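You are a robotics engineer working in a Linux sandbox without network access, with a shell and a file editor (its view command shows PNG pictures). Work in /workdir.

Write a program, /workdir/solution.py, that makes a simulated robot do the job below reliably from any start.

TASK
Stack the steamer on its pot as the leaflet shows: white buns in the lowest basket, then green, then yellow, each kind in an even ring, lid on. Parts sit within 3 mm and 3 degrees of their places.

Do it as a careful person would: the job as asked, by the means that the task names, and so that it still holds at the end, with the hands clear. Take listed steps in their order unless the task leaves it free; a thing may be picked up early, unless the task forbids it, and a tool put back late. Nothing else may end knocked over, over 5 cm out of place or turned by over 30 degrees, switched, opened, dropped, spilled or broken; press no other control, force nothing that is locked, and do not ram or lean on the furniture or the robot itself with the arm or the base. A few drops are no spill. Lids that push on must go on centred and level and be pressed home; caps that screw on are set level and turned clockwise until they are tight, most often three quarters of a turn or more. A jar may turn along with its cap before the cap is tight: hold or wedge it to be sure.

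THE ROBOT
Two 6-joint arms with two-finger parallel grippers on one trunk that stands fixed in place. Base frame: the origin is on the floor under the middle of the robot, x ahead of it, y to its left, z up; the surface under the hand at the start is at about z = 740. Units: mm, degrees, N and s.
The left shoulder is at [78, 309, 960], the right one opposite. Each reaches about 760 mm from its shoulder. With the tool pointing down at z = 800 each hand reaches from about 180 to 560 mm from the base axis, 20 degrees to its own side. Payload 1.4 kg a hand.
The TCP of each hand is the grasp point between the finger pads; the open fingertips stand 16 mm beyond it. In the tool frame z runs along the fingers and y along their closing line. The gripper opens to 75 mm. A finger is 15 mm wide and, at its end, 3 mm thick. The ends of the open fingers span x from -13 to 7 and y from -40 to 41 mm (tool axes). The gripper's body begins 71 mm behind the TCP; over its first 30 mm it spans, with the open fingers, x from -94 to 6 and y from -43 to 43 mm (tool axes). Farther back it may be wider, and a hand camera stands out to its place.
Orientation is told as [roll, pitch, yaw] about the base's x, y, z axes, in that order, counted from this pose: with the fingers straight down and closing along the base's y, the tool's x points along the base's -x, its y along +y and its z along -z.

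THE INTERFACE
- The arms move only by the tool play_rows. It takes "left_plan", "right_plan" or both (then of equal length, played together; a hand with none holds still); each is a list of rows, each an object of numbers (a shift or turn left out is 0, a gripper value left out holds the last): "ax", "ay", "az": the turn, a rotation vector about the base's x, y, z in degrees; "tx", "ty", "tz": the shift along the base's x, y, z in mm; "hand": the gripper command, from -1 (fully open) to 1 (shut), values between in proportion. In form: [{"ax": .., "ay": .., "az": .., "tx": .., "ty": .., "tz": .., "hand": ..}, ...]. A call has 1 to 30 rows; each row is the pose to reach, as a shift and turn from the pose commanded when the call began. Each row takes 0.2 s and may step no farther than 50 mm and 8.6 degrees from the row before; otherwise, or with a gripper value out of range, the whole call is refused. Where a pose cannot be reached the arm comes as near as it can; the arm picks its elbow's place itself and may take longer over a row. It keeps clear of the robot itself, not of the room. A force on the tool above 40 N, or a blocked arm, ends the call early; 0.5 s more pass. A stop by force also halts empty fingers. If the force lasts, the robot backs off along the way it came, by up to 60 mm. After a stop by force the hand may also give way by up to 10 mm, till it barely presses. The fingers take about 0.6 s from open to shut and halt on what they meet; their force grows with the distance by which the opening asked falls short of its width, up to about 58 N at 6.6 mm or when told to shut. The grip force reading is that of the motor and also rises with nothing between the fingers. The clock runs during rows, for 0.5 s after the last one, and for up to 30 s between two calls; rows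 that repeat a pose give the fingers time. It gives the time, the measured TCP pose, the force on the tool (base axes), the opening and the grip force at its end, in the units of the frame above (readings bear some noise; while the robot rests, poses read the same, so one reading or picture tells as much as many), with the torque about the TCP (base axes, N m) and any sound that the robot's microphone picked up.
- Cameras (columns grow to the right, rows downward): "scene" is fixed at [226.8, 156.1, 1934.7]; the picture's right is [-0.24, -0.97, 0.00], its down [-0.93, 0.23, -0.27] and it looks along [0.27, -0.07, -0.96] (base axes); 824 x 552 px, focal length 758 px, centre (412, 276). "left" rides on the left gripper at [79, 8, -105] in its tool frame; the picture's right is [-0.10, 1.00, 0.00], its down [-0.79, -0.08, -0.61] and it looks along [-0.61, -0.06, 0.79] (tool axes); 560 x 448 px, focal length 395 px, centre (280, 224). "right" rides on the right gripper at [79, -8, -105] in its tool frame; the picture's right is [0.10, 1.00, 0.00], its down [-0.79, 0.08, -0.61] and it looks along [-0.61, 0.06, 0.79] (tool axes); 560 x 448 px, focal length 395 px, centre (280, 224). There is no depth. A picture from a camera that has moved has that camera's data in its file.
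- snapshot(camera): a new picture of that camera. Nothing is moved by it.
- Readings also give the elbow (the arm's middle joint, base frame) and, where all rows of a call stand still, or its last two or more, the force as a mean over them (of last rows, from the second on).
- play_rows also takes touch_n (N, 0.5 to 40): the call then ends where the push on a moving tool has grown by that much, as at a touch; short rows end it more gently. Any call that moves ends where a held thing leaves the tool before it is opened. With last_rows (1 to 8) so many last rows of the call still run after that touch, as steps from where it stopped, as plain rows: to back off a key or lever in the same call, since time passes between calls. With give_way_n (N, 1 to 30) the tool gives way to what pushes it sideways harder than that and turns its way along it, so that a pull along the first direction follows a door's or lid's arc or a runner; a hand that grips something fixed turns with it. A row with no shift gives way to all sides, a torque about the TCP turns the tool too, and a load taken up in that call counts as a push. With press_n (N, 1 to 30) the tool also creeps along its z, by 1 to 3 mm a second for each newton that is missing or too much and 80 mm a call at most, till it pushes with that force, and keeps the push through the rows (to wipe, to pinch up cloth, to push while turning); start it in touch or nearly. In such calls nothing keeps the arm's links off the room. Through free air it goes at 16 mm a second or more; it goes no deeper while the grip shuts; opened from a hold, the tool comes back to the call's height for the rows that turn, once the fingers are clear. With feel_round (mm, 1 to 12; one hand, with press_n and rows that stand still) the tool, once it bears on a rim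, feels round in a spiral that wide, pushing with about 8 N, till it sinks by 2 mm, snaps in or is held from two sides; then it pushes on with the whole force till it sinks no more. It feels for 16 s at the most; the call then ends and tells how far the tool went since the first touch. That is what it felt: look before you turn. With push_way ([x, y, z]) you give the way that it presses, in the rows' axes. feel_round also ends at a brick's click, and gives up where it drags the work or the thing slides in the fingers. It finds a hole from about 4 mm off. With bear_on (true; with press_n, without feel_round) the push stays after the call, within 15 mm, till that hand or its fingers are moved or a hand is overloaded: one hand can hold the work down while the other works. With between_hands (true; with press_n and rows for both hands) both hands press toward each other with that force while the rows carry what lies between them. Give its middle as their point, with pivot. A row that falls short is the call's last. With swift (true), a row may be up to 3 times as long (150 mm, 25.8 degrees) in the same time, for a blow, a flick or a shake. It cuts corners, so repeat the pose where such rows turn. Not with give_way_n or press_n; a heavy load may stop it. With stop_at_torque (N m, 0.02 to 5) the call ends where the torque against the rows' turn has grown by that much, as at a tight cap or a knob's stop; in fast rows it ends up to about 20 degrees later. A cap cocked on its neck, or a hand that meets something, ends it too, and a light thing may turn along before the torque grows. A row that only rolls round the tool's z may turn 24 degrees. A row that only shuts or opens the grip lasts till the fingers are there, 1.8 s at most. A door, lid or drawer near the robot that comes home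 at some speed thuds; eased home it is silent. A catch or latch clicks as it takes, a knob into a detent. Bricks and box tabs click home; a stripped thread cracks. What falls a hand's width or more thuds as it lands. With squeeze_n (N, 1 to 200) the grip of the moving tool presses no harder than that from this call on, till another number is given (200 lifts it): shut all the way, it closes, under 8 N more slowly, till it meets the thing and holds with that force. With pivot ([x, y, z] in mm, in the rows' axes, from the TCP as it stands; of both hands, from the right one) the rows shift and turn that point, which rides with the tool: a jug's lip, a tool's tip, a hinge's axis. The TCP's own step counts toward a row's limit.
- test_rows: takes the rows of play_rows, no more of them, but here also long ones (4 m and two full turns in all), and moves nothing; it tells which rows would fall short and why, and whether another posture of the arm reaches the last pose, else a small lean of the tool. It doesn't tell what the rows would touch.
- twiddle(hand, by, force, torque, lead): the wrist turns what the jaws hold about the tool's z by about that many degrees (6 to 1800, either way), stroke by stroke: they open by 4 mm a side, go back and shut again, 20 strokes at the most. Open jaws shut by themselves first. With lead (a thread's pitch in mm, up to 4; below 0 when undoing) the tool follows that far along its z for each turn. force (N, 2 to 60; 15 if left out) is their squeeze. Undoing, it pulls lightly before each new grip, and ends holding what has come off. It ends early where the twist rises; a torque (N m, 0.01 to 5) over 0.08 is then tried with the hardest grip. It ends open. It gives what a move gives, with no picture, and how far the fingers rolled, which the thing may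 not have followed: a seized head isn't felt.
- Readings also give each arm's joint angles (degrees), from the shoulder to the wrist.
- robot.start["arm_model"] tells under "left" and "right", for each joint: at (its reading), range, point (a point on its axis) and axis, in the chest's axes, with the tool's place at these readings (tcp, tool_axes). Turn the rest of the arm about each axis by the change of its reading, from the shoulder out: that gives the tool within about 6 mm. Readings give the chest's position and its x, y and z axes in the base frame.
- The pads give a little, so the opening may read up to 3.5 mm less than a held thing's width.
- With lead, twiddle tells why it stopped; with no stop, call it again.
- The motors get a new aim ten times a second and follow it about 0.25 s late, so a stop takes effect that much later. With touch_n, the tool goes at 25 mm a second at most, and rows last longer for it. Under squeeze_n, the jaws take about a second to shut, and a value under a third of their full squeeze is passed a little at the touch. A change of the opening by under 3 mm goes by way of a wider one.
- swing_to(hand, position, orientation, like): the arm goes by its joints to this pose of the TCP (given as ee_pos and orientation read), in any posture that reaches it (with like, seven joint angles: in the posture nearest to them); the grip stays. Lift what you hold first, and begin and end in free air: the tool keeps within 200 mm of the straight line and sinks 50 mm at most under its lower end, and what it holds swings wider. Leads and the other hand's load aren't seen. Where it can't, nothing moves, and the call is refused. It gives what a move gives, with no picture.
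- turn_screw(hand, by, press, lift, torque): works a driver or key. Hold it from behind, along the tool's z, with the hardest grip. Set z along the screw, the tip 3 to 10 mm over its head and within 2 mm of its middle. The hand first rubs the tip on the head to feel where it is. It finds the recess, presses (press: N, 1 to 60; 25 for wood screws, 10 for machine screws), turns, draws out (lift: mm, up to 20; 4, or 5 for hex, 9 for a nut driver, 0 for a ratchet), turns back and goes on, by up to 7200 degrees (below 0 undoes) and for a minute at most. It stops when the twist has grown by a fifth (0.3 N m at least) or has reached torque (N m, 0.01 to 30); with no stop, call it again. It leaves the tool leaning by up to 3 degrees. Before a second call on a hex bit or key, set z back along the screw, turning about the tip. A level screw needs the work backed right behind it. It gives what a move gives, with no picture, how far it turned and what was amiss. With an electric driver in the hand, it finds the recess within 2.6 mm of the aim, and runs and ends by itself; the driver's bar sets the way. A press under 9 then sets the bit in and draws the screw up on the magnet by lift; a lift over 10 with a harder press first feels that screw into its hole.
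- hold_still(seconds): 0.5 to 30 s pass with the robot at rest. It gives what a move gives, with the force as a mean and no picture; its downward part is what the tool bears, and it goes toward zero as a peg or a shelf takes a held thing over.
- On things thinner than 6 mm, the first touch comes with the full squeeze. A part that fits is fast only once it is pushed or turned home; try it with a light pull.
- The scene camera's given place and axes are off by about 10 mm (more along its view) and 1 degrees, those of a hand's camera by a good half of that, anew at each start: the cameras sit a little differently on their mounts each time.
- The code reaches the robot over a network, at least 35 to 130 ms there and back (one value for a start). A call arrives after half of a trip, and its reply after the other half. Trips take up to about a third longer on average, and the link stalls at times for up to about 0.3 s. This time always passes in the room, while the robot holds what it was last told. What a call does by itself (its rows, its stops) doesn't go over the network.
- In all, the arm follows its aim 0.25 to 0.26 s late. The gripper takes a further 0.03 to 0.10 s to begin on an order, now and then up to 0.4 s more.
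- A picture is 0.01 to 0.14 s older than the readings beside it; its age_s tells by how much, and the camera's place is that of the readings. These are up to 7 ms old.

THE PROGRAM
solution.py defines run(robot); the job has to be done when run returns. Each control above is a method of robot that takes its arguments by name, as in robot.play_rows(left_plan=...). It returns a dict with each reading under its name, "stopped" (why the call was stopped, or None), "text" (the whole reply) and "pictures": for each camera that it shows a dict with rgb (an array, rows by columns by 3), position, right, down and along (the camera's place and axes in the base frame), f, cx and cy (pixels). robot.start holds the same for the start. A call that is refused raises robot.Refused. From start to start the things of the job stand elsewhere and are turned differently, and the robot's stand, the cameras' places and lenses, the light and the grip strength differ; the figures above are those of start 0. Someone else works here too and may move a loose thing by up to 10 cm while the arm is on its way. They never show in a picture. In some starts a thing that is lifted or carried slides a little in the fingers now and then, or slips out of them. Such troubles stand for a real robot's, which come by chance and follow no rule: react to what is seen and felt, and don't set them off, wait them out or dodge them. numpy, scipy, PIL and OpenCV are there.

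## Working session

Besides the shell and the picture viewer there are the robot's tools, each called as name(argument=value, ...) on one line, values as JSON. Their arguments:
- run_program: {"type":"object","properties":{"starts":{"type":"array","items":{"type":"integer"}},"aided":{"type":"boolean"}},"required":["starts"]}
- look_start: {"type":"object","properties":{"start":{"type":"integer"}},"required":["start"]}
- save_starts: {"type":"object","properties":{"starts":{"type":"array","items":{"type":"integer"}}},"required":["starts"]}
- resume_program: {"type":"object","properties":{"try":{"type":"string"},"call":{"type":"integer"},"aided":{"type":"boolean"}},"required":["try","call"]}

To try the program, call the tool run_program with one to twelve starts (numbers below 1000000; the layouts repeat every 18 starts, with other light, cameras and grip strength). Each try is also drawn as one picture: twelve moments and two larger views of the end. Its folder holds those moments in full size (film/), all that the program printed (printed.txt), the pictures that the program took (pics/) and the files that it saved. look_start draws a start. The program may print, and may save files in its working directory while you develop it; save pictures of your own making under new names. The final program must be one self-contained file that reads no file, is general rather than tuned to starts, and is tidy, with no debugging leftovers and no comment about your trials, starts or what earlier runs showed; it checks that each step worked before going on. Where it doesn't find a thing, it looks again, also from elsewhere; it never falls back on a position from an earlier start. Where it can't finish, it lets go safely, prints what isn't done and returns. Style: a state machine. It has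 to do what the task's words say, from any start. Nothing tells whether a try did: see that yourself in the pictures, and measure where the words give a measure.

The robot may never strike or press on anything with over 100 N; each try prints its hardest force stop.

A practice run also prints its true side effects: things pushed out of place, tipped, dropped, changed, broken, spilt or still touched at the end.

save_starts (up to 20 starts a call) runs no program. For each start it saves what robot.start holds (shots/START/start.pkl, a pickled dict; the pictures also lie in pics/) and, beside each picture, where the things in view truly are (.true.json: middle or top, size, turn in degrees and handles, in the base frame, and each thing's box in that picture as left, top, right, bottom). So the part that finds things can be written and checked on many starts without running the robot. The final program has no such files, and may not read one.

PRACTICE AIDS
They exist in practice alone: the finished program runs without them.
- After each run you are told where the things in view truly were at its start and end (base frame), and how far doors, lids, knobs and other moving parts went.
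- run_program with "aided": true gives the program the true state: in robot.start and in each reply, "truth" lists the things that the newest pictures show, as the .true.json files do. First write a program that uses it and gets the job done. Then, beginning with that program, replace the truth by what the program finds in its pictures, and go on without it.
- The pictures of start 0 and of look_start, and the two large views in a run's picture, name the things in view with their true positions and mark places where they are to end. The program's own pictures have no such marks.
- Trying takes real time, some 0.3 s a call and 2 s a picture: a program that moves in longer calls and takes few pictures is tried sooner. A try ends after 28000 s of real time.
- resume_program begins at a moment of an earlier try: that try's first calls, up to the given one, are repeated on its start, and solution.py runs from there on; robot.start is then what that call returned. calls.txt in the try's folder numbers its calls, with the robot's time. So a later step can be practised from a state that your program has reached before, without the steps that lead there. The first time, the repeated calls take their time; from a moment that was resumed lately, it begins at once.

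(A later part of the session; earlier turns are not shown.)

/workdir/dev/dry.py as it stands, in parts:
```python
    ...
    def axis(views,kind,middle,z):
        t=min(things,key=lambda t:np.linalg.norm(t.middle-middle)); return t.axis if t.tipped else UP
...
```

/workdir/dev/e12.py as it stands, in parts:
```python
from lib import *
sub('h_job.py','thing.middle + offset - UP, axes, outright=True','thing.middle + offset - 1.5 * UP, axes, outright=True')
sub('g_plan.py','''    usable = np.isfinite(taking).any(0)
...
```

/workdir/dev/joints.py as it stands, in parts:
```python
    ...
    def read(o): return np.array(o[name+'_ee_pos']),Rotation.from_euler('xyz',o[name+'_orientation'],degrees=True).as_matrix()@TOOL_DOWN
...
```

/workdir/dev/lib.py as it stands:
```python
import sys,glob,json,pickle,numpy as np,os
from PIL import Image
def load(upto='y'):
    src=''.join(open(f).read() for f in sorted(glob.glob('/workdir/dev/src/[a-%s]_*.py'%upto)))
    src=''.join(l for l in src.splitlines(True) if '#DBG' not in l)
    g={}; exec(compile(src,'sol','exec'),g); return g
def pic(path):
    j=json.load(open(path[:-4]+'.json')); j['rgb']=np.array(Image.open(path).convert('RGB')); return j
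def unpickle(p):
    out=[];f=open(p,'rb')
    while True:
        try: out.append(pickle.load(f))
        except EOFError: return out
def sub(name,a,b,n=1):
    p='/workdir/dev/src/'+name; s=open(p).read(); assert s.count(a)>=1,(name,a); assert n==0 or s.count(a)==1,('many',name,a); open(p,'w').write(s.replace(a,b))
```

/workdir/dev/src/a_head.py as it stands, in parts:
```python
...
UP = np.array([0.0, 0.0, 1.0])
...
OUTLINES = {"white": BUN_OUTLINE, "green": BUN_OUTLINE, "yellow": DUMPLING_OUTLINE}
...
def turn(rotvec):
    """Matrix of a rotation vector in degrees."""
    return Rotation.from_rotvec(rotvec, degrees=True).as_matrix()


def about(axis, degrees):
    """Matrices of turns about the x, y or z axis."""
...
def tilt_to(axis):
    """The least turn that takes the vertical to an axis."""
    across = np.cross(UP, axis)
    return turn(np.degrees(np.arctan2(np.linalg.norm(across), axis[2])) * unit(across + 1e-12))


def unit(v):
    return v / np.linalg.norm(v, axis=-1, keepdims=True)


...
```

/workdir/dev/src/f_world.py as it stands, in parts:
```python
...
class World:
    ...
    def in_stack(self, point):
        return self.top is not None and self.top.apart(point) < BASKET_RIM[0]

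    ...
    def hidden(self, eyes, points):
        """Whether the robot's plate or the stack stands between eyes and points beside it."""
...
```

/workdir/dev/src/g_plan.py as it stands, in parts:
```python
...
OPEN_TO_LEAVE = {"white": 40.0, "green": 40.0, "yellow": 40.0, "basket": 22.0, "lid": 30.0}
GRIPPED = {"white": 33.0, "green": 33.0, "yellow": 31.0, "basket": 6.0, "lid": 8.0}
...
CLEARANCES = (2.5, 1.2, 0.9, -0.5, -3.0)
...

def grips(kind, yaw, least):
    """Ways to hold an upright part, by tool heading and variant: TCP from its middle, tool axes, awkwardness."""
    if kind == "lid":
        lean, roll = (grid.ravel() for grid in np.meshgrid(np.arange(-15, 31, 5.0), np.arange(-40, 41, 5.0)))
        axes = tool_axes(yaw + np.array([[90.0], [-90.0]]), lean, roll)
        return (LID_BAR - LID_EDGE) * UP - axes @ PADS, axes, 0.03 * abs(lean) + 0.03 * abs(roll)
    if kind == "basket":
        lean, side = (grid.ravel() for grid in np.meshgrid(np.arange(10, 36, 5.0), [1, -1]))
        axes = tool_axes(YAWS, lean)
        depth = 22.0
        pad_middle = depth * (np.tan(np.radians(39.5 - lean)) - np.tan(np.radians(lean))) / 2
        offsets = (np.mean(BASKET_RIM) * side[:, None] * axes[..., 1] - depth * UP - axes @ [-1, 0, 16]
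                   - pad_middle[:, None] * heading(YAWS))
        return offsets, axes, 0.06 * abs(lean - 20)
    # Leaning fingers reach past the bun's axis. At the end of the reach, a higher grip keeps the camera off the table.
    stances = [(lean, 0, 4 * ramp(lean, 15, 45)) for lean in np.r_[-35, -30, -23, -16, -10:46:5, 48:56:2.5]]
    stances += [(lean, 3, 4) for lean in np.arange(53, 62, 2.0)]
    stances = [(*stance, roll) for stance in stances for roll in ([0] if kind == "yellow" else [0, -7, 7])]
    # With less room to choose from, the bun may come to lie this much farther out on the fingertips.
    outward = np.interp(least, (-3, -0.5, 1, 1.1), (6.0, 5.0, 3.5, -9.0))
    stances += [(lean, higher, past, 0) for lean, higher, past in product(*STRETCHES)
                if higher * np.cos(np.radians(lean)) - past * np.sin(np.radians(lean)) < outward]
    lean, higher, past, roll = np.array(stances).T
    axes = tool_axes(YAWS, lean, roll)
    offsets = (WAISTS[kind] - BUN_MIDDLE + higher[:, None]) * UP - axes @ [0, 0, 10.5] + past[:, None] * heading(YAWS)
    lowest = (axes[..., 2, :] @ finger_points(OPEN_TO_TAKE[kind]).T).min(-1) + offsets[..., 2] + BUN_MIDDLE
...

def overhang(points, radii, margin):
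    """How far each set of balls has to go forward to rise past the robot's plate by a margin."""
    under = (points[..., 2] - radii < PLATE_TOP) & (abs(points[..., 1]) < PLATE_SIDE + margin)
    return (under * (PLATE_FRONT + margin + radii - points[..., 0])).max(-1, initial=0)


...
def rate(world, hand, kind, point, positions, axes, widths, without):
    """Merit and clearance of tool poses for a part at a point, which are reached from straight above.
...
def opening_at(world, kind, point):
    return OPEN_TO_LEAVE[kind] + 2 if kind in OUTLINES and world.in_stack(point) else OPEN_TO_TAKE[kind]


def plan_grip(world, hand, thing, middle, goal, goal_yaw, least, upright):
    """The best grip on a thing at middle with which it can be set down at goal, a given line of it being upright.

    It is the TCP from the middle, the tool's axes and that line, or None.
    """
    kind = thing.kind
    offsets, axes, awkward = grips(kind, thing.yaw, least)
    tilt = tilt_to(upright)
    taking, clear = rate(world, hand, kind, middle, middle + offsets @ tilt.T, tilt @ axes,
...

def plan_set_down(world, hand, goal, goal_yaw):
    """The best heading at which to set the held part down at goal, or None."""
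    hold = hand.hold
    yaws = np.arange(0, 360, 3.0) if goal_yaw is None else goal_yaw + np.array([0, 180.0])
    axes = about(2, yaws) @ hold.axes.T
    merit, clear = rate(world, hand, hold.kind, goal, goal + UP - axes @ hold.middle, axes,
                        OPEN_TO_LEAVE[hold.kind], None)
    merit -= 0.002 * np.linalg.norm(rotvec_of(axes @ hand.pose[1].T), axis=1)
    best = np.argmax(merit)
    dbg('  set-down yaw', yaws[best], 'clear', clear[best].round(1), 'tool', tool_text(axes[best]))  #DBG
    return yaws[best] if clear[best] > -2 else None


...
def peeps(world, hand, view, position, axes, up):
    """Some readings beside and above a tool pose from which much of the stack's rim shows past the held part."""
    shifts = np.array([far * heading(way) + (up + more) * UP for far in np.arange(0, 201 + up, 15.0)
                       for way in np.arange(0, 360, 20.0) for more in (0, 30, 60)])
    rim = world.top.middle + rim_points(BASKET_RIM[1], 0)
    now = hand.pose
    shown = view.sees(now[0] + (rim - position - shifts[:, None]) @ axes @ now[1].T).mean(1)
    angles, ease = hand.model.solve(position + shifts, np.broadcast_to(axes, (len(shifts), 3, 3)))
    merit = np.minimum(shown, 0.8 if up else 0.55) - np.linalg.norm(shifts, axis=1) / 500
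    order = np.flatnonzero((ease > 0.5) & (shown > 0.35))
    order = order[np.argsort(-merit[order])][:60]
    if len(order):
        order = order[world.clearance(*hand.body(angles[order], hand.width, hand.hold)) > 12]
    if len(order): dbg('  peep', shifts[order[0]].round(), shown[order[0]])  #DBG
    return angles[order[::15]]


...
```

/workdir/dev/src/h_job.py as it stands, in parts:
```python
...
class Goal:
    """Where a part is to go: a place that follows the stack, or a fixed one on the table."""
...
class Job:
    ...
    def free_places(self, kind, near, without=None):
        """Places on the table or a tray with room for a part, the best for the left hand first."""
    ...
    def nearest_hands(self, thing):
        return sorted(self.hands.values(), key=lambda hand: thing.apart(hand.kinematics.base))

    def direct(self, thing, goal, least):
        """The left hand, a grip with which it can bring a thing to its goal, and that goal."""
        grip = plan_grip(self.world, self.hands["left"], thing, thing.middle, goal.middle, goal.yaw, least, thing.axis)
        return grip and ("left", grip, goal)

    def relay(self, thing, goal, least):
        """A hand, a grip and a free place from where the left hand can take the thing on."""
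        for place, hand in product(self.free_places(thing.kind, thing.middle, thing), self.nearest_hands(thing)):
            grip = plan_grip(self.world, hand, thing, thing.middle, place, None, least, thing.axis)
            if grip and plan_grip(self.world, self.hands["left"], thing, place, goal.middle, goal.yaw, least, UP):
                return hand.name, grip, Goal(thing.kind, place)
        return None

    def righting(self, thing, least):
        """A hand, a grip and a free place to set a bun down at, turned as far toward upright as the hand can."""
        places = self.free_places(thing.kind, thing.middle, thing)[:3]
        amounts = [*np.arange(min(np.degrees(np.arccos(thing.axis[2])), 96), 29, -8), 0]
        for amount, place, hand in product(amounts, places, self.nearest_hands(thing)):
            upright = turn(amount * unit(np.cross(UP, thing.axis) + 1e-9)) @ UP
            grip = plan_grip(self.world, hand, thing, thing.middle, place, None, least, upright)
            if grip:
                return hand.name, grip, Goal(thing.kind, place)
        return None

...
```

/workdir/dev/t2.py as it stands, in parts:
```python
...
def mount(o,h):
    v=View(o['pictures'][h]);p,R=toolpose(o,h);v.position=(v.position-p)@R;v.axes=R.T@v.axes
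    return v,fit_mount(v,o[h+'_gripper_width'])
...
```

```bash
cd /workdir/dev; awk '/^\[4[4-9][0-9] /' /tmp/d1.txt | grep -v slide | cut -c1-170 | head -40; cat > e13.py <<'EOF'
from lib import *
s=open('src/g_plan.py').read()
a,b=s.index('def plan_grip('),s.index('def plan_set_down(')
s=s[:a]+'''class Grips:
    """The grips with which a hand can take a thing at middle, a given line of it counting as upright."""

    def __init__(self, world, hand, thing, middle, upright, least):
        self.world, self.hand, self.thing, self.upright, self.least = world, hand, thing, upright, least
        kind, self.tilt = thing.kind, tilt_to(upright)
        self.offsets, self.axes, awkward = stances(kind, thing.yaw, least)
        positions, axes = middle + self.offsets @ self.tilt.T, self.tilt @ self.axes
        widths = opening_at(world, kind, middle), GRIPPED[kind]
        merit, clear = rate(world, hand, kind, middle, positions, axes, widths, thing)
        merit -= awkward + world.hidden(positions + 40 * UP + axes @ hand.mount[0], middle)
        failures = sum(np.einsum("...ij,ij", axes, failed) > 2.7 for failed in thing.failed_grips)
        merit -= np.where(failures > 1, np.inf, 5 * failures)
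        if kind in OUTLINES:
            askew = abs(axes[..., 1] @ thing.axis)
            merit -= np.where((askew > 0.2) & (upright[2] < 1), np.inf, 9 * askew)
        self.merit = np.where(clear < least, -np.inf, merit)

    def _leaving(self, goal, spin):
        """The merit of setting the thing down at goal, spun by some degrees."""
        world, kind, spun, least = self.world, self.thing.kind, about(2, spin), self.least
        merit, clear = rate(world, self.hand, kind, goal, goal + self.offsets @ spun.T + UP, spun @ self.axes,
                            OPEN_TO_LEAVE[kind], self.thing)
        if kind in OUTLINES and world.in_stack(goal):
            # A bun may have to do with what room its place has.
            least = np.clip(clear.max() - 0.6, max(least - 3, CLEARANCES[-1]), least)
        return np.where(clear < least, -np.inf, merit)

    def best(self, goal, yaw=None):
        """The best grip that also serves at goal, as the TCP from the middle, the tool's axes and the line, or None."""
        if np.isinf(self.merit).all():
            return None
        if yaw is None:
            total = self.merit + self._leaving(goal, 0).max(0)
        else:
            total = self.merit + np.maximum(*(self._leaving(goal, yaw - self.thing.yaw + half) for half in (0, 180)))
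        best = np.unravel_index(np.argmax(total), total.shape)
        if np.isinf(total[best]):
            return None
        return self.tilt @ self.offsets[best], self.tilt @ self.axes[best], self.upright


'''+s[b:]
a,b=s.index('def grips('),s.index('def overhang(')
s=s[:a]+s[a:b].replace('stances','ways').replace('*stance,','*way,').replace('for stance in','for way in').replace('def grips(','def stances(')+s[b:]
open('src/g_plan.py','w').write(s)
sub('h_job.py','''        grip = plan_grip(self.world, self.hands["left"], thing, thing.middle, goal.middle, goal.yaw, least, thing.axis)
''','''        grip = Grips(self.world, self.hands["left"], thing, thing.middle, thing.axis, least).best(goal.middle, goal.yaw)
''')
sub('h_job.py','''        for place, hand in product(self.free_places(thing.kind, thing.middle, thing), self.nearest_hands(thing)):
            grip = plan_grip(self.world, hand, thing, thing.middle, place, None, least, thing.axis)
            if grip and plan_grip(self.world, self.hands["left"], thing, place, goal.middle, goal.yaw, least, UP):
                return hand.name, grip, Goal(thing.kind, place)
''','''        takers = [Grips(self.world, hand, thing, thing.middle, thing.axis, least) for hand in self.nearest_hands(thing)]
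        for place, grips in product(self.free_places(thing.kind, thing.middle, thing), takers):
            grip = grips.best(place)
            if grip and Grips(self.world, self.hands["left"], thing, place, UP, least).best(goal.middle, goal.yaw):
                return grips.hand.name, grip, Goal(thing.kind, place)
''')
sub('h_job.py','''        amounts = [*np.arange(min(np.degrees(np.arccos(thing.axis[2])), 96), 29, -8), 0]
        for amount, place, hand in product(amounts, places, self.nearest_hands(thing)):
            upright = turn(amount * unit(np.cross(UP, thing.axis) + 1e-9)) @ UP
            grip = plan_grip(self.world, hand, thing, thing.middle, place, None, least, upright)
            if grip:
                return hand.name, grip, Goal(thing.kind, place)
''','''        for amount in [*np.arange(min(np.degrees(np.arccos(thing.axis[2])), 96), 29, -8), 0]:
            line = turn(amount * unit(np.cross(UP, thing.axis) + 1e-9)) @ UP
            takers = [Grips(self.world, hand, thing, thing.middle, line, least) for hand in self.nearest_hands(thing)]
            for place, grips in product(places, takers):
                grip = grips.best(place)
                if grip:
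                    return grips.hand.name, grip, Goal(thing.kind, place)
''')
EOF
python3 e13.py; grep -n "plan_grip\|grips(" src/*.py;  (timeout 300 python3 -u dry.py 16,2 1 > /tmp/d3.txt 2>&1 &  timeout 300 python3 -u dry.py 8 2 e v > /tmp/d2.txt 2>&1; wait); cut -c1-200 /tmp/d3.txt;  grep -h "EVENT\|TROUBLE\|TIER\|CHOSEN" /tmp/d2.txt | cut -c1-170 | tail -12; tail -1 /tmp/d2.txt | cut -c1-250
```

```text
[440 811] STATE carry
[440 811]   set-down yaw 168.0 clear 4.9 tool (-6 40 0)
[440 811]   low green 303 [868 962 962 961 961 961 962 962 963] [811 811 841 917 961 961 962 962 963]
[441 814] EVENT drop green [467.  28. 880.] True
[442 815] TROUBLE the part slipped out 
[442 815] STATE recover
[443 817] STATE choose
[444 821] CHOSEN right green [ 468.5 -393.9  753. ] tool (-66 5 0) in tool [-0.3 -0.   7.5] goal [ 292. -128.  757.] None
[444 821] STATE approach
[447 829]  look right [ 469. -393.  801.] g
[447 829] STATE take
[452 834] STATE carry
[452 834]   set-down yaw 102.0 clear 10.0 tool (36 5 -0)
[452 834]   low green 511 [804 806 807 808 808 808 808 806 804] [804 806 807 808 808 808 808 806 804]
[454 840]   hold green [-0.3 -0.   7.5] fit [ 0.2 -0.2  7. ] 1.0 1.0
[454 840]  look right [ 291. -129.  805.] y
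[454 840] STATE set_down
[457 843] STATE release
[460 847] STATE choose
[461 851] CHOSEN left green [ 291.5 -128.3  757. ] tool (-60 40 0) in tool [ 1.2 -0.   6.7] goal [461.7  23.5 879. ] None
[461 851] STATE approach
[464 859]  look left [ 290. -125.  803.] ygyy
[464 859] STATE take
[469 865] STATE carry
[469 865]   set-down yaw 156.0 clear 4.9 tool (-6 40 0)
[469 865]   low green 303 [866 962 962 961 961 961 962 962 963] [811 811 841 917 961 961 962 962 963]
[471 870]   hold green [1.2 0.  6.7] fit [1.3 0.1 6.7] 1.0 1.0
[471 870]  look left [458.  24. 938.] b
[471 870] STATE set_down
[474 874] STATE release
[477 877] STATE check_buns
[480 883]  look left [ 402.   41. 1002.] bbgggg
[480 883] CHECK green [[-0.6, -0.0, 0.0], [-0.2, 0.6, 0.1], [-0.2, -1.0, -0.1], [-0.5, -0.5, 0.0]]
[480 883] STATE choose
[481 887] CHOSEN right green [ 390.4 -453.4  753. ] tool (-24 5 0) in tool [-0.3  0.   7.5] goal [ 292. -128.  757.] None
[481 887] STATE approach
[484 893]  look right [ 389. -453.  800.] 
[484 893] STATE inspect
[487 897]  look right [ 351. -436.  910.] 
[489 900]  look right [ 285. -414.  932.] 
layout 16 ['The steamer is stacked and filled.'] calls 601 t 1109 cpu 30 takes 28 setbacks 0 worst -2.2 370 pwwwwwbgggggbyyyybl
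     STATE examine 2 55 240
     TIER 1 360:-0.5
layout 2 ['The steamer is stacked and filled.'] calls 553 t 948 cpu 21 takes 20 setbacks 0 worst 1.5 498 pwwwwwbgggggbyyyybl
     STATE search 1 23
     TIER 2 262:-0.5 491:1.2
[538 883] CHOSEN left green [451.5 464.3 757. ] tool (24 35 0) in tool [ 0.9 -0.   7.1] goal [435.3 235.6 879.1] None
[540 887] EVENT move green [431. 436. 757.]
[546 896] CHOSEN left green [430.3 438.9 757. ] tool (18 35 -0) in tool [ 0.9 -0.   7.1] goal [435.3 235.6 879.1] None
[565 925] CHOSEN left basket [599.9 527.1 793.9] tool (60 30 0) in tool [ -8.1 -67.   -5.3] goal [397.1 234.8 956.1] 1.248629776301074
[596 982] CHOSEN left yellow [ 245.5 -144.3  757. ] tool (-90 10 0) in tool [ 0.3  0.  12.5] goal [362.1 234.  926. ] None
[605 1000] EVENT drop yellow [378.  87. 757.] False
[606 1001] TROUBLE the part slipped out 
[622 1031] CHOSEN left yellow [377.7  88.9 757. ] tool (-36 10 0) in tool [ 0.3 -0.  12.5] goal [362.1 234.  925.9] None
[641 1059] CHOSEN left yellow [ 545.5 -217.2  753. ] tool (-48 53 0) in tool [ 4.  -0.   8.5] goal [396.3 269.6 925.9] None
[664 1100] CHOSEN left yellow [ 561.4 -114.3  753. ] tool (-6 51 0) in tool [ 4.1 -0.   8.7] goal [397.6 200.  925.9] None
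[684 1136] CHOSEN left yellow [229. 226. 753.] tool (-78 -10 0) in tool [-0.3 -0.  12.5] goal [431.7 235.4 925.9] None
[703 1164] CHOSEN left lid [452.9 616.9 768. ] tool (94 -0 -20) in tool [-2.   7.4 27.2] goal [396.9 234.9 972.9] 1.0598026799449174
layout 8 ['The steamer is stacked and filled.'] calls 730 t 1212 cpu 101 takes 29 setbacks 6 worst 0.2 138 pwwwwwbgggggbyyyybl
```

```bash
cd /workdir; ls; ls dev dev/src; wc -l dev/src/*; ls runs | tail -20
```

```text
dev
pics
runs
shots
solution.py
start0
dev:
acc.py
all0.png
all1.png
all2.png
build.py
c1.py
cam.py
cases.py
col.py
contacts.py
ctx.py
det.pkl
dry.py
dry_old.py
e1.py
e10.py
e11.py
e12.py
e13.py
e2.py
e3.py
e4.py
e5.py
e6.py
e7.py
e8.py
e9.py
emod.py
emod2.py
fing.py
fing2.py
jl.py
jl2.py
jl3.py
joints.py
kin.py
l1.py
layouts.py
leaf0.png
lib.py
log.sh
m.png
meas.py
mkplace.py
mont.py
obs.pkl
p2.png
p3.png
p5.png
p7.png
part.sh
place.py
pnp.pkl
pnp.py
rect.py
replay.py
seatlog.py
sh.py
show.py
src
src_011
src_013
src_015
src_016
src_017
src_019
src_022
t1.py
t10.py
t11.py
t12.py
t13.py
t14.py
t15.py
t16.py
t17.py
t18.py
t19.py
t2.py
t20.py
t21.py
t22.py
t23.py
t24.py
t25.py
t26.py
t27.py
t28.py
t3.py
t30.py
t31.py
t32.py
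t33.py
t34.py
t35.py
t36.py
t37.py
t38.py
t39.py
t4.py
t40.py
t41.py
t5.py
t6.py
t60.py
t61.py
t62.py
t63.py
t64.py
t65.py
t66.py
t67.py
t68.py
t69.py
t7.py
t70.py
t71.py
t72.py
t73.py
t74.py
t75.py
t76.py
t77.py
t78.py
t79.py
t8.py
t80.py
t81.py
t82.py
t83.py
t84.py
t85.py
t86.py
t87.py
t88.py
t89.py
t9.py
t90.py
t91.py
t92.py
t93.py
t94.py
t95.py
t96.py
t97.py
t98.py
x_cam.py
x_depth.py
x_far.py
x_lid.py
x_probe.py
x_wob.py
xlib.py

dev/src:
a_head.py
b_vision.py
c_parts.py
d_arm.py
e_hand.py
f_world.py
g_plan.py
h_job.py
z_dev.py
   110 dev/src/a_head.py
   427 dev/src/b_vision.py
   225 dev/src/c_parts.py
   168 dev/src/d_arm.py
   275 dev/src/e_hand.py
   422 dev/src/f_world.py
   241 dev/src/g_plan.py
   609 dev/src/h_job.py
    52 dev/src/z_dev.py
  2529 total
020_start88
021_start105
021_start106
021_start124
021_start95
022_start126
022_start128
022_start129
022_start130
022_start135
022_start136
022_start140
022_start142
022_start143
022_start146
022_start160
022_start178
023_start142
023_start160
024_start160
```

```bash
cd /workdir; cat dev/src/h_job.py | head -420
```

```text
# ---------------------------------------------------------------- the job

SURVEY = ((-22, 210, 1000, -3), (-22, 370, 990, 22), (24, 300, 1000, 10), (24, 380, 990, 27), PARKING)
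REACH, STRETCHED_ELBOW = 760.0, 26.0
# A place is first held to the narrower tolerance, and to the wider one after some tries.
BUN_TOLERANCE, CENTRE_TOLERANCE, YAW_TOLERANCE = (1.9, 2.5), (1.5, 2.4), (1.4, 2.4)
MOST_SETBACKS, MOST_DEAD_ENDS, MOST_TAKES = 25, 4, 75


def widened(tolerance, retries):
    return np.interp(retries, (0, 3), tolerance)


class Goal:
    """Where a part is to go: a place that follows the stack, or a fixed one on the table."""

    def __init__(self, kind, offset, base=None, yaw=None):
        self.kind, self.offset, self.base, self.turned = kind, np.array(offset, float), base, yaw

    @property
    def middle(self):
        return self.offset if self.base is None else self.base.middle + about(2, self.base.yaw) @ self.offset

    @property
    def yaw(self):
        return None if self.turned is None else self.base.yaw + self.turned


class Job:
    """The state machine. Each state is a method that returns the next one."""

    def __init__(self, robot):
        self.world, self.refusal = World(), robot.Refused
        self.hands = {name: Hand(robot, name, self.world.belief) for name in HANDS}
        for name, other in (HANDS, HANDS[::-1]):
            self.hands[name].make_room_for(self.hands[other])
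        self.hand = self.hands["left"]
        self.thing = self.goal = self.grip = self.yaw = self.last_view = self.lost_at = self.last_trouble = None
        self.setbacks, self.dead_ends, self.takes, self.seat_retries = 0, 0, 0, 0
        self.sought, self.replaced, self.least_clearance = [], [], 0.0
        self.inspected, self.stack_sighted, self.stack_lost = False, False, False
        # Makes up for a part's last miss, as (x, y, heading) in the frame of the stack's top part.
        self.aim_off = np.zeros(3)

    def run(self):
        state = self.survey
        while state:
            dbg('STATE', state.__name__)  #DBG
            try:
                state = state()
            except (Trouble, self.refusal, ValueError, cv2.error) as trouble:
                dbg('TROUBLE', trouble, '' if isinstance(trouble, Trouble) else __import__('traceback').format_exc())  #DBG
                self.setbacks, self.last_trouble = self.setbacks + 1, trouble
                state = self.recover if self.setbacks <= MOST_SETBACKS + 3 else self.give_up

    # -- moving and looking

    def use(self, name):
        """Makes a hand the working one, with the other out of its way."""
        if self.hand.name != name:
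            self.park()
            self.hand = self.hands[name]

    def park(self):
        self.travel(self.hand.parking)

    def try_travel(self, options):
        """Moves to the first of some readings to which there is a clear way; returns whether there is one."""
        for angles in options:
            path = route(self.world, self.hand, angles)
            if path is not None:
                if not self.hand.follow(path):
                    self.hand.back_off(path)
                    raise Trouble("the arm was stopped on its way")
                return True
        return False

    def travel(self, *options):
        if not self.try_travel(options):
            raise Trouble("no clear way for the arm")

    def travel_to(self, position, axes):
        self.travel(self.hand.model.solve(position, axes)[0])

    def view(self):
        """A picture of the working hand, in which what it holds is measured and masked."""
        view = self.last_view = self.hand.view()
        dbg_view(self, view)  #DBG
        if self.hand.hold:
            if not self.hand.holds():
                raise Trouble("the part slipped out")
            self.hand.see_hold(view)
        return view

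    def look(self, wide=False, inside=False, lost=()):
        """Takes a picture with the working hand; returns the things that it shows."""
        hand, world, view = self.hand, self.world, self.view()
        seen = world.see(hand, view, wide, lost)
        if inside and 0 < world.layers <= len(LAYERS) and world.top in seen:
            seen += world.see_inside(hand, view, LAYERS[world.layers - 1][0], lost)
        dbg_seen(self, view, seen)  #DBG
        return seen

    def look_at(self, point, distance, slant, way=np.zeros(3), **options):
        self.travel(*viewpoints(self.world, self.hand, point, distance, slant, way))
        return self.look(**options)

    def lower(self, position, axes, stages, **tolerances):
        """Comes down in stages, correcting the way at each, and settles; returns how far off the tool is."""
        for height in stages:
            if not self.hand.slide(position + height * UP, axes) or self.hand.lag() > 16:
                return self.hand.pose[0] - position
        return self.hand.settle(position, axes, **tolerances)

    def between_fingers(self, bun):
        """Where a bun stands that the open fingers have come down round."""
        view = self.view()
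        fit = track_bun(view, bun.kind, bun.middle, bun.axis)
        shift = (fit.origin - bun.middle) * [1, 1, 0]
        dbg('  between', (fit.origin - bun.middle).round(1), round(fit.support, 2), round(fit.seen, 2), has_colour(view, bun.kind, fit, True))  #DBG
        if fit.support < 0.6 or fit.seen < 0.35 or not has_colour(view, bun.kind, fit, True):
            return bun.middle
        return bun.middle + shift * 8 / max(np.linalg.norm(shift), 8)

    def placing(self, shift, tilt=np.eye(3)):
        """The tool's pose at which the held part is at its goal, but for a shift and a tilt about its base."""
        hold, goal = self.hand.hold, self.goal
        yaw = self.yaw if goal.yaw is None else self.yaw + wrap(goal.yaw - self.yaw, 180) + self.aim_off[2]
        shift = shift + (height_of_middle(hold.kind, hold.tip) - MIDDLES[hold.kind]) * UP
        if goal.base:
            shift = shift + about(2, goal.base.yaw) @ np.r_[self.aim_off[:2], 0]
        axes = tilt @ about(2, yaw) @ hold.axes.T
        if hold.kind in ("white", "green"):
            # A round bun creeps a little toward the fingertips as it is let go.
            shift = shift + 0.55 * unit(axes[:, 0] * [1, 1, 0])
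        return goal.middle + shift + MIDDLES[hold.kind] * (tilt @ UP - UP) - axes @ hold.middle, axes

    # -- what is to be done next

    def slots(self, share=0.5):
        """The places of the top basket's buns, that share of the way from its own frame to the pot's."""
        top = self.world.top
        kind, count, radius = LAYERS[self.world.layers - 1]
        x, y, turned = share * self.world.pot_in_top
        far = turned - 180 * round(top.yaw / 180)
        return [Goal(kind, radius * heading(far + 360 * k / count) + [x, y, BUN_MIDDLE - BASKET_DEPTH], top)
                for k in range(count)]

    def next_goal(self):
        """The first place that is not filled yet and the things that may fill it."""
        world = self.world
        if world.layers:
            slots = self.slots()
            buns = world.of_kind(slots[0].kind)
            ends = np.array([[slot.middle for slot in self.slots(share)] for share in (0, 1)])
            misses = np.reshape([bun.apart(ends).max(0) for bun in buns], (-1, len(slots)))
            retries = [sum(np.linalg.norm(slot.offset - offset) < 9 for offset in self.replaced) for slot in slots]
            filling = misses < widened(BUN_TOLERANCE, retries)
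            filling[[bun.doubted or bun.tipped for bun in buns]] = False
            astray = [bun for bun, fills in zip(buns, filling) if not fills.any()]
            inside = [bun for bun in astray if world.in_stack(bun.middle)]
            empty = [slot for slot, filled in zip(slots, filling.T) if not filled.any()]
            if inside and empty:
                return min(empty, key=lambda slot: inside[0].apart(slot.middle)), inside[:1]
            if empty:
                shoulder = self.hands["left"].kinematics.base
                return min(empty, key=lambda slot: np.linalg.norm(slot.middle - shoulder)), astray
        kind = "basket" if world.layers < len(LAYERS) else "lid"
        offset = np.r_[np.clip(world.pot_in_top[:2], -0.8, 0.8), MIDDLES[kind] - FOOT]
        goal = Goal(kind, offset, world.top, 0.75 * world.pot_in_top[2])
        return goal, [thing for thing in world.of_kind(kind) if world.in_stack(thing.middle)] or world.of_kind(kind)

    def free_places(self, kind, near, without=None):
        """Places on the table or a tray with room for a part, the best for the left hand first."""
        world, radius = self.world, 17 if kind in OUTLINES else BASKET_RIM[1]
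        spots = world.CELLS[::4, ::4].reshape(-1, 3)
        reach = np.linalg.norm((spots - self.hands["left"].kinematics.base)[:, :2], axis=1)
        room = np.min([other.apart(spots) - (17 if other.kind in OUTLINES else 110 if other is world.top else 72)
                       for other in world.things if other is not without], axis=0) - radius
        cost = abs(reach - 430) / 50 + np.linalg.norm(spots - near, axis=1) / 300 - np.minimum(room, 65) / 20
        cost += np.maximum(PLATE_FRONT + 100 + radius - spots[:, 0], 0) / 20
        places, free = [], (room > 12) & (world.by_leaflet(spots + [radius + 20, 0, 0]) == 0)
        for spot in spots[free][np.argsort(cost[free])][:500]:
            if len(places) < 14 and all(np.hypot(*(spot - other)[:2]) > 30 for other in places):
                if world.bare(spot, radius):
                    places.append(np.r_[spot[:2], world.surface(spot)[0] + MIDDLES[kind]])
        return places

    def nearest_hands(self, thing):
        return sorted(self.hands.values(), key=lambda hand: thing.apart(hand.kinematics.base))

    def direct(self, thing, goal, least):
        """The left hand, a grip with which it can bring a thing to its goal, and that goal."""
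        grip = Grips(self.world, self.hands["left"], thing, thing.middle, thing.axis, least).best(goal.middle, goal.yaw)
        return grip and ("left", grip, goal)

    def relay(self, thing, goal, least):
        """A hand, a grip and a free place from where the left hand can take the thing on."""
        takers = [Grips(self.world, hand, thing, thing.middle, thing.axis, least) for hand in self.nearest_hands(thing)]
        for place, grips in product(self.free_places(thing.kind, thing.middle, thing), takers):
            grip = grips.best(place)
            if grip and Grips(self.world, self.hands["left"], thing, place, UP, least).best(goal.middle, goal.yaw):
                return grips.hand.name, grip, Goal(thing.kind, place)
        return None

    def righting(self, thing, least):
        """A hand, a grip and a free place to set a bun down at, turned as far toward upright as the hand can."""
        places = self.free_places(thing.kind, thing.middle, thing)[:3]
        for amount in [*np.arange(min(np.degrees(np.arccos(thing.axis[2])), 96), 29, -8), 0]:
            line = turn(amount * unit(np.cross(UP, thing.axis) + 1e-9)) @ UP
            takers = [Grips(self.world, hand, thing, thing.middle, line, least) for hand in self.nearest_hands(thing)]
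            for place, grips in product(places, takers):
                grip = grips.best(place)
                if grip:
                    return grips.hand.name, grip, Goal(thing.kind, place)
        return None

    # -- states

    def survey(self):
        """Looks over the table with both hands."""
        world, views = self.world, []
        for name in reversed(HANDS):
            self.hand = self.hands[name]
            self.park()
        for name, side in zip(HANDS, (-1, 1)):
            self.use(name)
            for swing, *rest in SURVEY if name == "left" else SURVEY[::-1]:
                self.travel(self.hand.posture(side * swing, *rest))
                view = self.hand.view(calibrating=True)
                dbg_view(self, view)  #DBG
                seen = world.see(self.hand, view, wide=True)
                dbg_seen(self, view, seen)  #DBG
                views.append((self.hand, self.hand.angles, view))
        for hand, angles, view in views:
            view.position, view.axes = hand.camera(angles)
        world.map_surfaces([view for _, _, view in views])
        for thing in world.things:
            thing.doubted = thing.kind in OUTLINES and thing.sightings < 2
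            if thing.kind != "pot":
                thing.stands_at(*world.surface(thing.middle))
        dbg_world(self)  #DBG
        return self.choose

    def measure_pot(self):
        """Takes the pot's place and the line of its handles from near by."""
        self.use("left")
        pot = self.world.of_kind("pot")[0]
        pot.plain_headings = 0
        for slant, enough in ((28, 2), (36, 2), (20, 2), (44, 1)):
            self.look_at(pot.middle - 45 * heading(wrap(pot.yaw, 180)), 240, slant, wide=slant == 20)
            if pot.plain_headings >= enough:
                self.world.top = pot
                dbg_hook(self)  #DBG
                return self.choose
        self.world.forget(pot)
        raise Trouble("the pot and its handles do not show")

    def choose(self):
        """Picks the next part, the hand and the grip."""
        world, left = self.world, self.hands["left"]
        if self.setbacks > MOST_SETBACKS or self.dead_ends > MOST_DEAD_ENDS or self.takes > MOST_TAKES:
            return self.give_up
        if self.stack_lost:
            return self.find_stack
        if set(world.missing()) - set(self.sought):
            return self.search
        if world.top is None and world.of_kind("pot"):
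            return self.measure_pot
        if world.top and world.top.kind == "lid":
            return self.finish
        goal, things = self.next_goal() if world.top else (None, [])
        things.sort(key=lambda thing: thing.apart(left.kinematics.base) * (-1 if thing.kind in OUTLINES else 1))
        for self.thing in things:
            if self.thing.doubted and not world.in_stack(self.thing.middle):
                return self.examine
        sound = [thing for thing in things if not (thing.doubted or thing.tipped)]
        for least in CLEARANCES:
            options = chain(((thing, self.direct(thing, goal, least)) for thing in sound),
                            ((thing, self.relay(thing, goal, least)) for thing in sound[::-1]
                             if least < 0 or not world.in_stack(thing.middle)),
                            ((thing, self.righting(thing, least)) for thing in things if thing not in sound))
            for thing, plan in options:
                if plan:
                    self.least_clearance = min(least - 1, -1.5)
                    if least < 2: dbg('  TIER', least)  #DBG
                    return self._chosen(thing, *plan)
        world.forget(*things)
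        self.sought, self.dead_ends = [], self.dead_ends + 1
        raise Trouble("the next part is not found or cannot be gripped")

    def _chosen(self, thing, name, grip, goal):
        self.use(name)
        if goal.kind in OUTLINES and goal.base and thing.apart(goal.middle) < 5:
            # The arm errs in part as it did the last time at that place.
            again = self.goal.base and np.linalg.norm(goal.offset - self.goal.offset) < 9
            miss = (thing.middle - goal.middle) @ about(2, goal.base.yaw) * [1, 1, 0]
            self.aim_off = np.clip(self.aim_off - 0.4 * miss, -1.5, 1.5) if again else np.zeros(3)
            self.replaced.append(goal.offset)
        elif goal.kind in OUTLINES or goal.kind != (self.goal and self.goal.kind):
            self.aim_off = np.zeros(3)
        self.thing, self.grip, self.goal = thing, grip, goal
        self.takes, self.inspected = self.takes + 1, False
        thing.failed_grips.append(grip[1])
        dbg('CHOSEN', name, thing.kind, thing.middle.round(1), 'tool', tool_text(grip[1]), 'in tool', (-grip[0] @ grip[1]).round(1), 'goal', goal.middle.round(1), goal.yaw)  #DBG
        return self.approach

    def approach(self):
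        """Brings the open hand over the chosen part and looks whether the grip still suits."""
        hand, world, thing, (offset, axes, _) = self.hand, self.world, self.thing, self.grip
        kind, planned, planned_yaw = thing.kind, thing.middle, thing.yaw
        rise = rise_at(world, kind, planned) + (0 if kind in OUTLINES else 20)
        hand.grip(opening_at(world, kind, planned))
        self.travel_to(planned + offset + rise * UP, axes)
        if thing not in self.look(inside=world.in_stack(planned)) and not self.inspected:
            return self.inspect
        body = hand.body(hand.model.solve(thing.middle + offset, axes)[0], hand.width)
        if (world.clearance(*body, thing, berth=berth_at(world, planned)) < self.least_clearance
                or thing.apart(planned) > 6 or (kind in RIMS and abs(wrap(thing.yaw - planned_yaw, 180)) > 3)):
            thing.failed_grips.clear()
            return self.choose
        return self.take

    def inspect(self):
        """Looks from farther off for a part that did not show from just above it."""
        world, thing, expected = self.world, self.thing, self.thing.middle
        self.hand.grip(75)
        options = dict(wide=thing.kind in RIMS, inside=world.in_stack(expected), lost=[thing.kind])
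        if not any(thing in self.look_at(expected, *stance, **options) for stance in ((280, 25), (330, 42))):
            world.forget(thing)
            self.lost_at = expected
            raise Trouble("the part was not where it had been seen")
        if thing.apart(expected) > 6 or thing.doubted:
            thing.failed_grips.clear()
            return self.choose
        self.inspected = True
        return self.approach

    def take(self):
        """Lowers the fingers round the part, grips it and lifts it."""
        hand, world, thing, (offset, axes, upright) = self.hand, self.world, self.thing, self.grip
        kind, middle, tolerances = thing.kind, thing.middle, dict(across=1.0, up=1.5, tries=8)
        error = self.lower(middle + offset, axes, ((hand.pose[0] - middle - offset)[2] / 2, 8), **tolerances)
        dbg_pose(self, 'before grip', error.round(1))  #DBG
        stretched = kind in OUTLINES and hand.angles[2] < STRETCHED_ELBOW
        leeway = 7.0 if stretched else 3.2
        if kind in OUTLINES and (self.inspected or axes[2, 2] > -0.7) and abs(error).max() < leeway:
            thing.middle = self.between_fingers(thing)
            if thing.apart(middle) > 1.5:
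                error = hand.settle(thing.middle + offset, axes, **tolerances)
                dbg_pose(self, 'before grip again', error.round(1))  #DBG
        if abs(error).max() > leeway:
            raise Trouble("the hand does not get to the part")
        if stretched:
            # While its fingers move, a stretched arm trembles free of its friction and drifts toward its command.
            hand.slide(thing.middle + offset - 1.5 * UP, axes, outright=True)
            dbg_pose(self, 'outright', hand.angles[2].round(1))  #DBG
        # A hard squeeze would pop a bun out from between the very tips.
        at_tips = kind in OUTLINES and ((WAISTS[kind] - BUN_MIDDLE) * UP - offset) @ axes[:, 2] > 12
        hand.grip(0, squeeze_n=SQUEEZE[kind] * (0.6 if at_tips else 1))
        hand.take_hold(thing, upright)
        dbg_pose(self, 'gripped')  #DBG
        world.forget(thing)
        position, axes = hand.pose
        hand.slide(position + rise_at(world, kind, middle) * UP, axes)
        self.stack_sighted = False
        if not hand.holds():
            raise Trouble("the part is not in the hand")
        if kind in RIMS:
            self.view()
        return self.sight_stack if kind in RIMS and self.goal.base else self.carry

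    def examine(self):
        """Looks at a doubted bun from two sides, to tell whether it is there and how it lies."""
        world, thing, views = self.world, self.thing, []
        self.use("left" if thing.apart(self.hands["left"].kinematics.base) < 560 else self.nearest_hands(thing)[0].name)
        self.hand.grip(75)
        outward = bearing(thing.middle - self.hand.kinematics.base)
        for side, distance, slant in ((-60, 210, 45), (60, 210, 45), (0, 210, 45), (0, 300, 20)):
            if (len(views) < 2 and self.try_travel(viewpoints(world, self.hand, thing.middle, distance, slant,
                                                              heading(outward + side)))
                    and thing in self.look(lost=[thing.kind])):
                views.append(self.last_view)
        if not views:
            world.forget(thing)
            raise Trouble("a bun was not where it had been seen")
        z, spread = world.surface(thing.middle)
        thing.axis, thing.doubted = bun_axis(views, thing.kind, thing.middle, z), False
        world.belief.loosen(thing.indices[:3], 4.0)
        thing.stands_at(z, spread)
        return self.choose

    def over_goal(self):
        """Settles how the held part is to be turned; returns the tool's pose above its place."""
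        self.yaw = plan_set_down(self.world, self.hand, self.goal.middle, self.goal.yaw)
        if self.yaw is None:
            raise Trouble("the part cannot be set down as it is held")
        return self.placing(rise_at(self.world, self.goal.kind, self.goal.middle) * UP)

    def sight_stack(self):
        """Looks past the held part at the top of the stack, from near its place or else from farther off."""
        for up in (0, 100):
            if (self.try_travel(peeps(self.world, self.hand, self.last_view, *self.over_goal(), up))
                    and self.world.top in self.look(wide=up > 0, inside=up > 0)):
                self.stack_sighted = True
                return self.carry
        self.stack_lost = True
        raise Trouble("the stack is not in its place")

    def find_stack(self):
        """Looks for the top of the stack with an empty hand."""
        top = self.world.top
        self.use("left")
        self.hand.grip(75)
        for distance, slant in ((260, 15), (340, 25), (400, 35)):
            if top in self.look_at(top.middle, distance, slant, wide=True, inside=True):
                self.stack_lost = False
                return self.choose
```

```bash
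cd /workdir; sed -n 420,620p dev/src/h_job.py
```

```text
                return self.choose
        raise Trouble("the stack does not show")

    def carry(self):
        """Brings the held part over its place and looks at both."""
        goal = self.goal
        self.travel_to(*self.over_goal())
        seen = self.look()
        if goal.base and not (goal.base in seen or self.stack_sighted):
            return self.sight_stack
        return self.seat if goal.base and goal.kind in RIMS else self.set_down

    def set_down(self):
        """Lowers the held part till it nearly stands."""
        hold, goal = self.hand.hold, self.goal
        rise = rise_at(self.world, goal.kind, goal.middle)
        error = self.lower(*self.placing(1.0 * UP), (rise / 2, 8), point=hold.middle, across=0.6, up=0.9, tries=10)
        dbg_pose(self, 'set down', error.round(1))  #DBG
        if error[2] < (12 if hold.held_up else 4):
            return self.release
        if goal.base:
            self.stack_lost = True
        else:
            hold.held_up = True
            self.world.blocked.append(goal.middle)
        self.hand.slide(*self.placing(rise * UP))
        raise Trouble("the part does not get down to its place")

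    def seat(self):
        """Dips one side of a part's foot into the rim below, moves it home and levels it."""
        hand, hold = self.hand, self.hand.hold
        # Moves across the arm's reach keep their height best.
        away = unit((self.goal.middle - self.placing(0)[0]) * [1, 1, 0] if hold.kind == "basket"
                    else np.cross(self.goal.middle - hand.kinematics.base, UP))

        def dipped(tilt, forward, gap):
            lift = BASKET_RIM[1] * np.sin(np.radians(tilt)) + gap
            return self.placing(forward * away + lift * UP, turn(tilt * np.cross(UP, away)))

        for beyond in (0.0, 1.5, 3.0):
            position, foot = self.placing(0)[0], hold.middle - MIDDLES[hold.kind] * hold.axes[:, 2]
            hand.settle(*dipped(6, -3.5, FOOT + 2), point=foot, across=0.7, up=1.5, tries=4)
            dbg_pose(self, 'above seat')  #DBG
            # The joints' friction carries the foot on as the levelling begins.
            for stage in ((6, -3.5, 0), (6, beyond - 0.8, 0), (3, beyond - 1.5, 0)):
                hand.slide(*dipped(*stage))
            for _ in range(3):
                hand.slide(*dipped(0, beyond, -1.5))
                high = hand.pose[0][2] - position[2]
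                if high < 1.5 or hand.lag() > 7:
                    break
            dbg_pose(self, 'pressed', (hand.pose[0] - position).round(1))  #DBG
            if high < 2.5:
                error = hand.settle(*self.placing(2 * UP), point=foot, across=0.45, up=1.2, tries=5)
                dbg_pose(self, 'seated', error.round(1))  #DBG
                return self.release
            hand.slide(*dipped(0, 0, FOOT + 10))
            self.view()
        raise Trouble("the part does not sink into the rim")

    def release(self):
        """Opens the fingers a little and draws them up."""
        hand, world, goal, hold = self.hand, self.world, self.goal, self.hand.hold
        position, axes = hand.pose
        hand.grip(OPEN_TO_LEAVE[goal.kind])
        dbg_pose(self, 'released')  #DBG
        hand.hold = None
        self.thing = world.add(goal.kind, position + axes @ hold.middle)
        self.thing.suppose(position + axes @ hold.middle, bearing(axes @ hold.axes[:, 0]))
        self.thing.doubted = hold.doubted
        if goal.kind in OUTLINES or not goal.base:
            self.thing.stands_at(*world.surface(goal.middle))
        hand.slide(position + 12 * UP, axes, 6)
        hand.slide(position + rise_at(world, goal.kind, goal.middle) * UP, axes)
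        if goal.base is None:
            return self.choose
        return self.check_buns if goal.kind in OUTLINES else self.check_seat

    def check_buns(self):
        """Looks into the top basket till every bun in it has shown."""
        world = self.world
        self.hand.grip(75)
        unseen = [bun for bun in world.of_kind(self.goal.kind) if world.in_stack(bun.middle)]
        for bun in unseen:
            world.belief.loosen(bun.indices[:2], 1.0)
        for distance, slant in ((240, 18), (280, 6), (260, 26)):
            seen = self.look_at(world.top.middle - 30 * UP, distance, slant, wide=slant < 10, inside=True)
            dbg('CHECK', self.goal.kind, [(t.middle - min((s.middle for s in self.slots()), key=t.apart)).round(1).tolist() for t in seen if t.kind == self.goal.kind and world.in_stack(t.middle)])  #DBG
            unseen = [bun for bun in unseen if bun not in seen]
            if not unseen:
                return self.choose
        dbg('UNSEEN', [b.middle.round(1) for b in unseen])  #DBG
        world.forget(*unseen)
        raise Trouble("a bun does not show in the basket")

    def check_seat(self):
        """Looks whether the part just put on the stack lies level, and centred on the pot and in line with it."""
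        world, thing, goal, below = self.world, self.thing, self.goal, self.world.top
        self.hand.grip(75)
        way = heading(wrap(below.yaw, 180))
        handle = thing.middle * [1, 1, 0] - 95 * way + (TABLE_Z + POT_HEIGHT - POT_HANDLE_DROP) * UP
        found = None
        for distance, slant in ((245, 15), (280, 12), (320, 14)):
            if thing in self.look_at((2 * thing.middle + handle) / 3, distance, slant, way, wide=distance > 300):
                found = world.see_pot(self.last_view, thing)
                if found is not None and thing.plain_headings:
                    break
        pot = world.expected_pot(thing)
        dbg('  pot', thing.kind, world.layers, 'expected', pot.round(1), 'found', None if found is None else found.round(1), 'yaw', round(thing.yaw, 1))  #DBG
        if found is not None:
            pot += 0.85 * (found - pot)
        pot[2] = wrap(pot[2] - thing.yaw, 180)
        dbg('CHECK', goal.kind, thing.plain_headings, (thing.middle - goal.middle).round(1), 'pot', pot.round(1), found is not None, thing.axis.round(3))  #DBG
        if not (thing.plain_headings and thing.axis[2] == 1 and abs(thing.middle[2] - goal.middle[2]) < 2.5
                and thing.apart(goal.middle) < 5):
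            raise Trouble("the part does not sit in the rim")
        if (abs(pot[2]) > widened(YAW_TOLERANCE, self.seat_retries)
                or np.hypot(*pot[:2]) > widened(CENTRE_TOLERANCE, self.seat_retries)):
            self.aim_off = np.clip(self.aim_off + 0.6 * pot @ about(2, below.yaw), -1.5, 1.5)
            self.seat_retries += 1
            raise Trouble("the part does not sit true on the stack")
        self.replaced, self.seat_retries = [], 0
        world.pile_on(thing, pot)
        return self.choose

    def search(self):
        """Looks for missing parts: in the stack, and then over the table, from where one was lost."""
        world = self.world
        spots = world.CELLS[::10, ::10].reshape(-1, 3)
        away = np.stack([np.linalg.norm((spots - self.hands[name].kinematics.base)[:, :2], axis=1) for name in HANDS])
        left_over = (away.min(0) < REACH) & (spots[:, 0] > 170) & (abs(spots[:, 1]) < ROOM_SIDE)
        if world.layers:
            self.use("left")
            self.hand.grip(75)
            self.look_at(world.top.middle - 30 * UP, 260, 15, wide=True, inside=True, lost=world.missing())
        near = self.hand.pose[0] if self.lost_at is None else self.lost_at
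        while world.missing() and left_over.any():
            other_hand = away[HANDS.index(self.hand.name)] > 600
            index = np.argmin(np.linalg.norm(spots - near, axis=1) + 150 * other_hand + 9999 * ~left_over)
            self.use(HANDS[np.argmin(away[:, index])] if other_hand[index] else self.hand.name)
            self.hand.grip(75)
            if self.try_travel(viewpoints(world, self.hand, spots[index], 340, 15)):
                self.look(wide=any(kind in RIMS for kind in world.missing()), lost=world.missing())
                left_over &= ~world.shows(self.last_view, spots)
            left_over &= np.linalg.norm(spots - spots[index], axis=1) > 60
        self.sought, self.lost_at = world.missing(), None
        return self.choose

    def recover(self):
        """Lifts the hand clear after a setback and has it put aside what it still holds."""
        hand, world = self.hand, self.world
        position, axes = hand.pose
        hand.slide(position + 15 * UP, axes)
        dbg_after(self)  #DBG
        if hand.hold and not hand.holds():
            hand.hold, self.lost_at = None, position
        if not hand.hold:
            return self.choose
        for place in self.free_places(hand.hold.kind, position):
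            if plan_set_down(world, hand, place, None) is not None:
                self.goal = Goal(hand.hold.kind, place)
                return self.carry
        return self.give_up

    def give_up(self):
        """Lets go of what is held on whatever lies under it, and tells what is left to do."""
        hand, world = self.hand, self.world
        with suppress(Trouble, self.refusal):
            position, axes = hand.pose
            if hand.hold:
                lowest = (position + hand.hold.points() @ axes.T)[:, 2].min()
                hand.slide(position + (TABLE_Z - lowest) * UP, axes, 5, touch_n=8)
                hand.grip(OPEN_TO_TAKE[hand.hold.kind])
                hand.hold = None
                hand.slide(hand.pose[0] + 50 * UP, axes)
            self.park()
        steps = [step for kind, _, _ in LAYERS for step in (f"the basket for the {kind} buns", f"the {kind} buns")]
        done = max(2 * world.layers - 1, 0)
        print(f"Not done: {', '.join(steps[done:] + ['the lid'])}. Last trouble: {self.last_trouble}.")
        return None

    def finish(self):
        self.park()
        print("The steamer is stacked and filled.")
        return None


def run(robot):
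    robot = dbg_robot(robot)  #DBG
    Job(robot).run()
```

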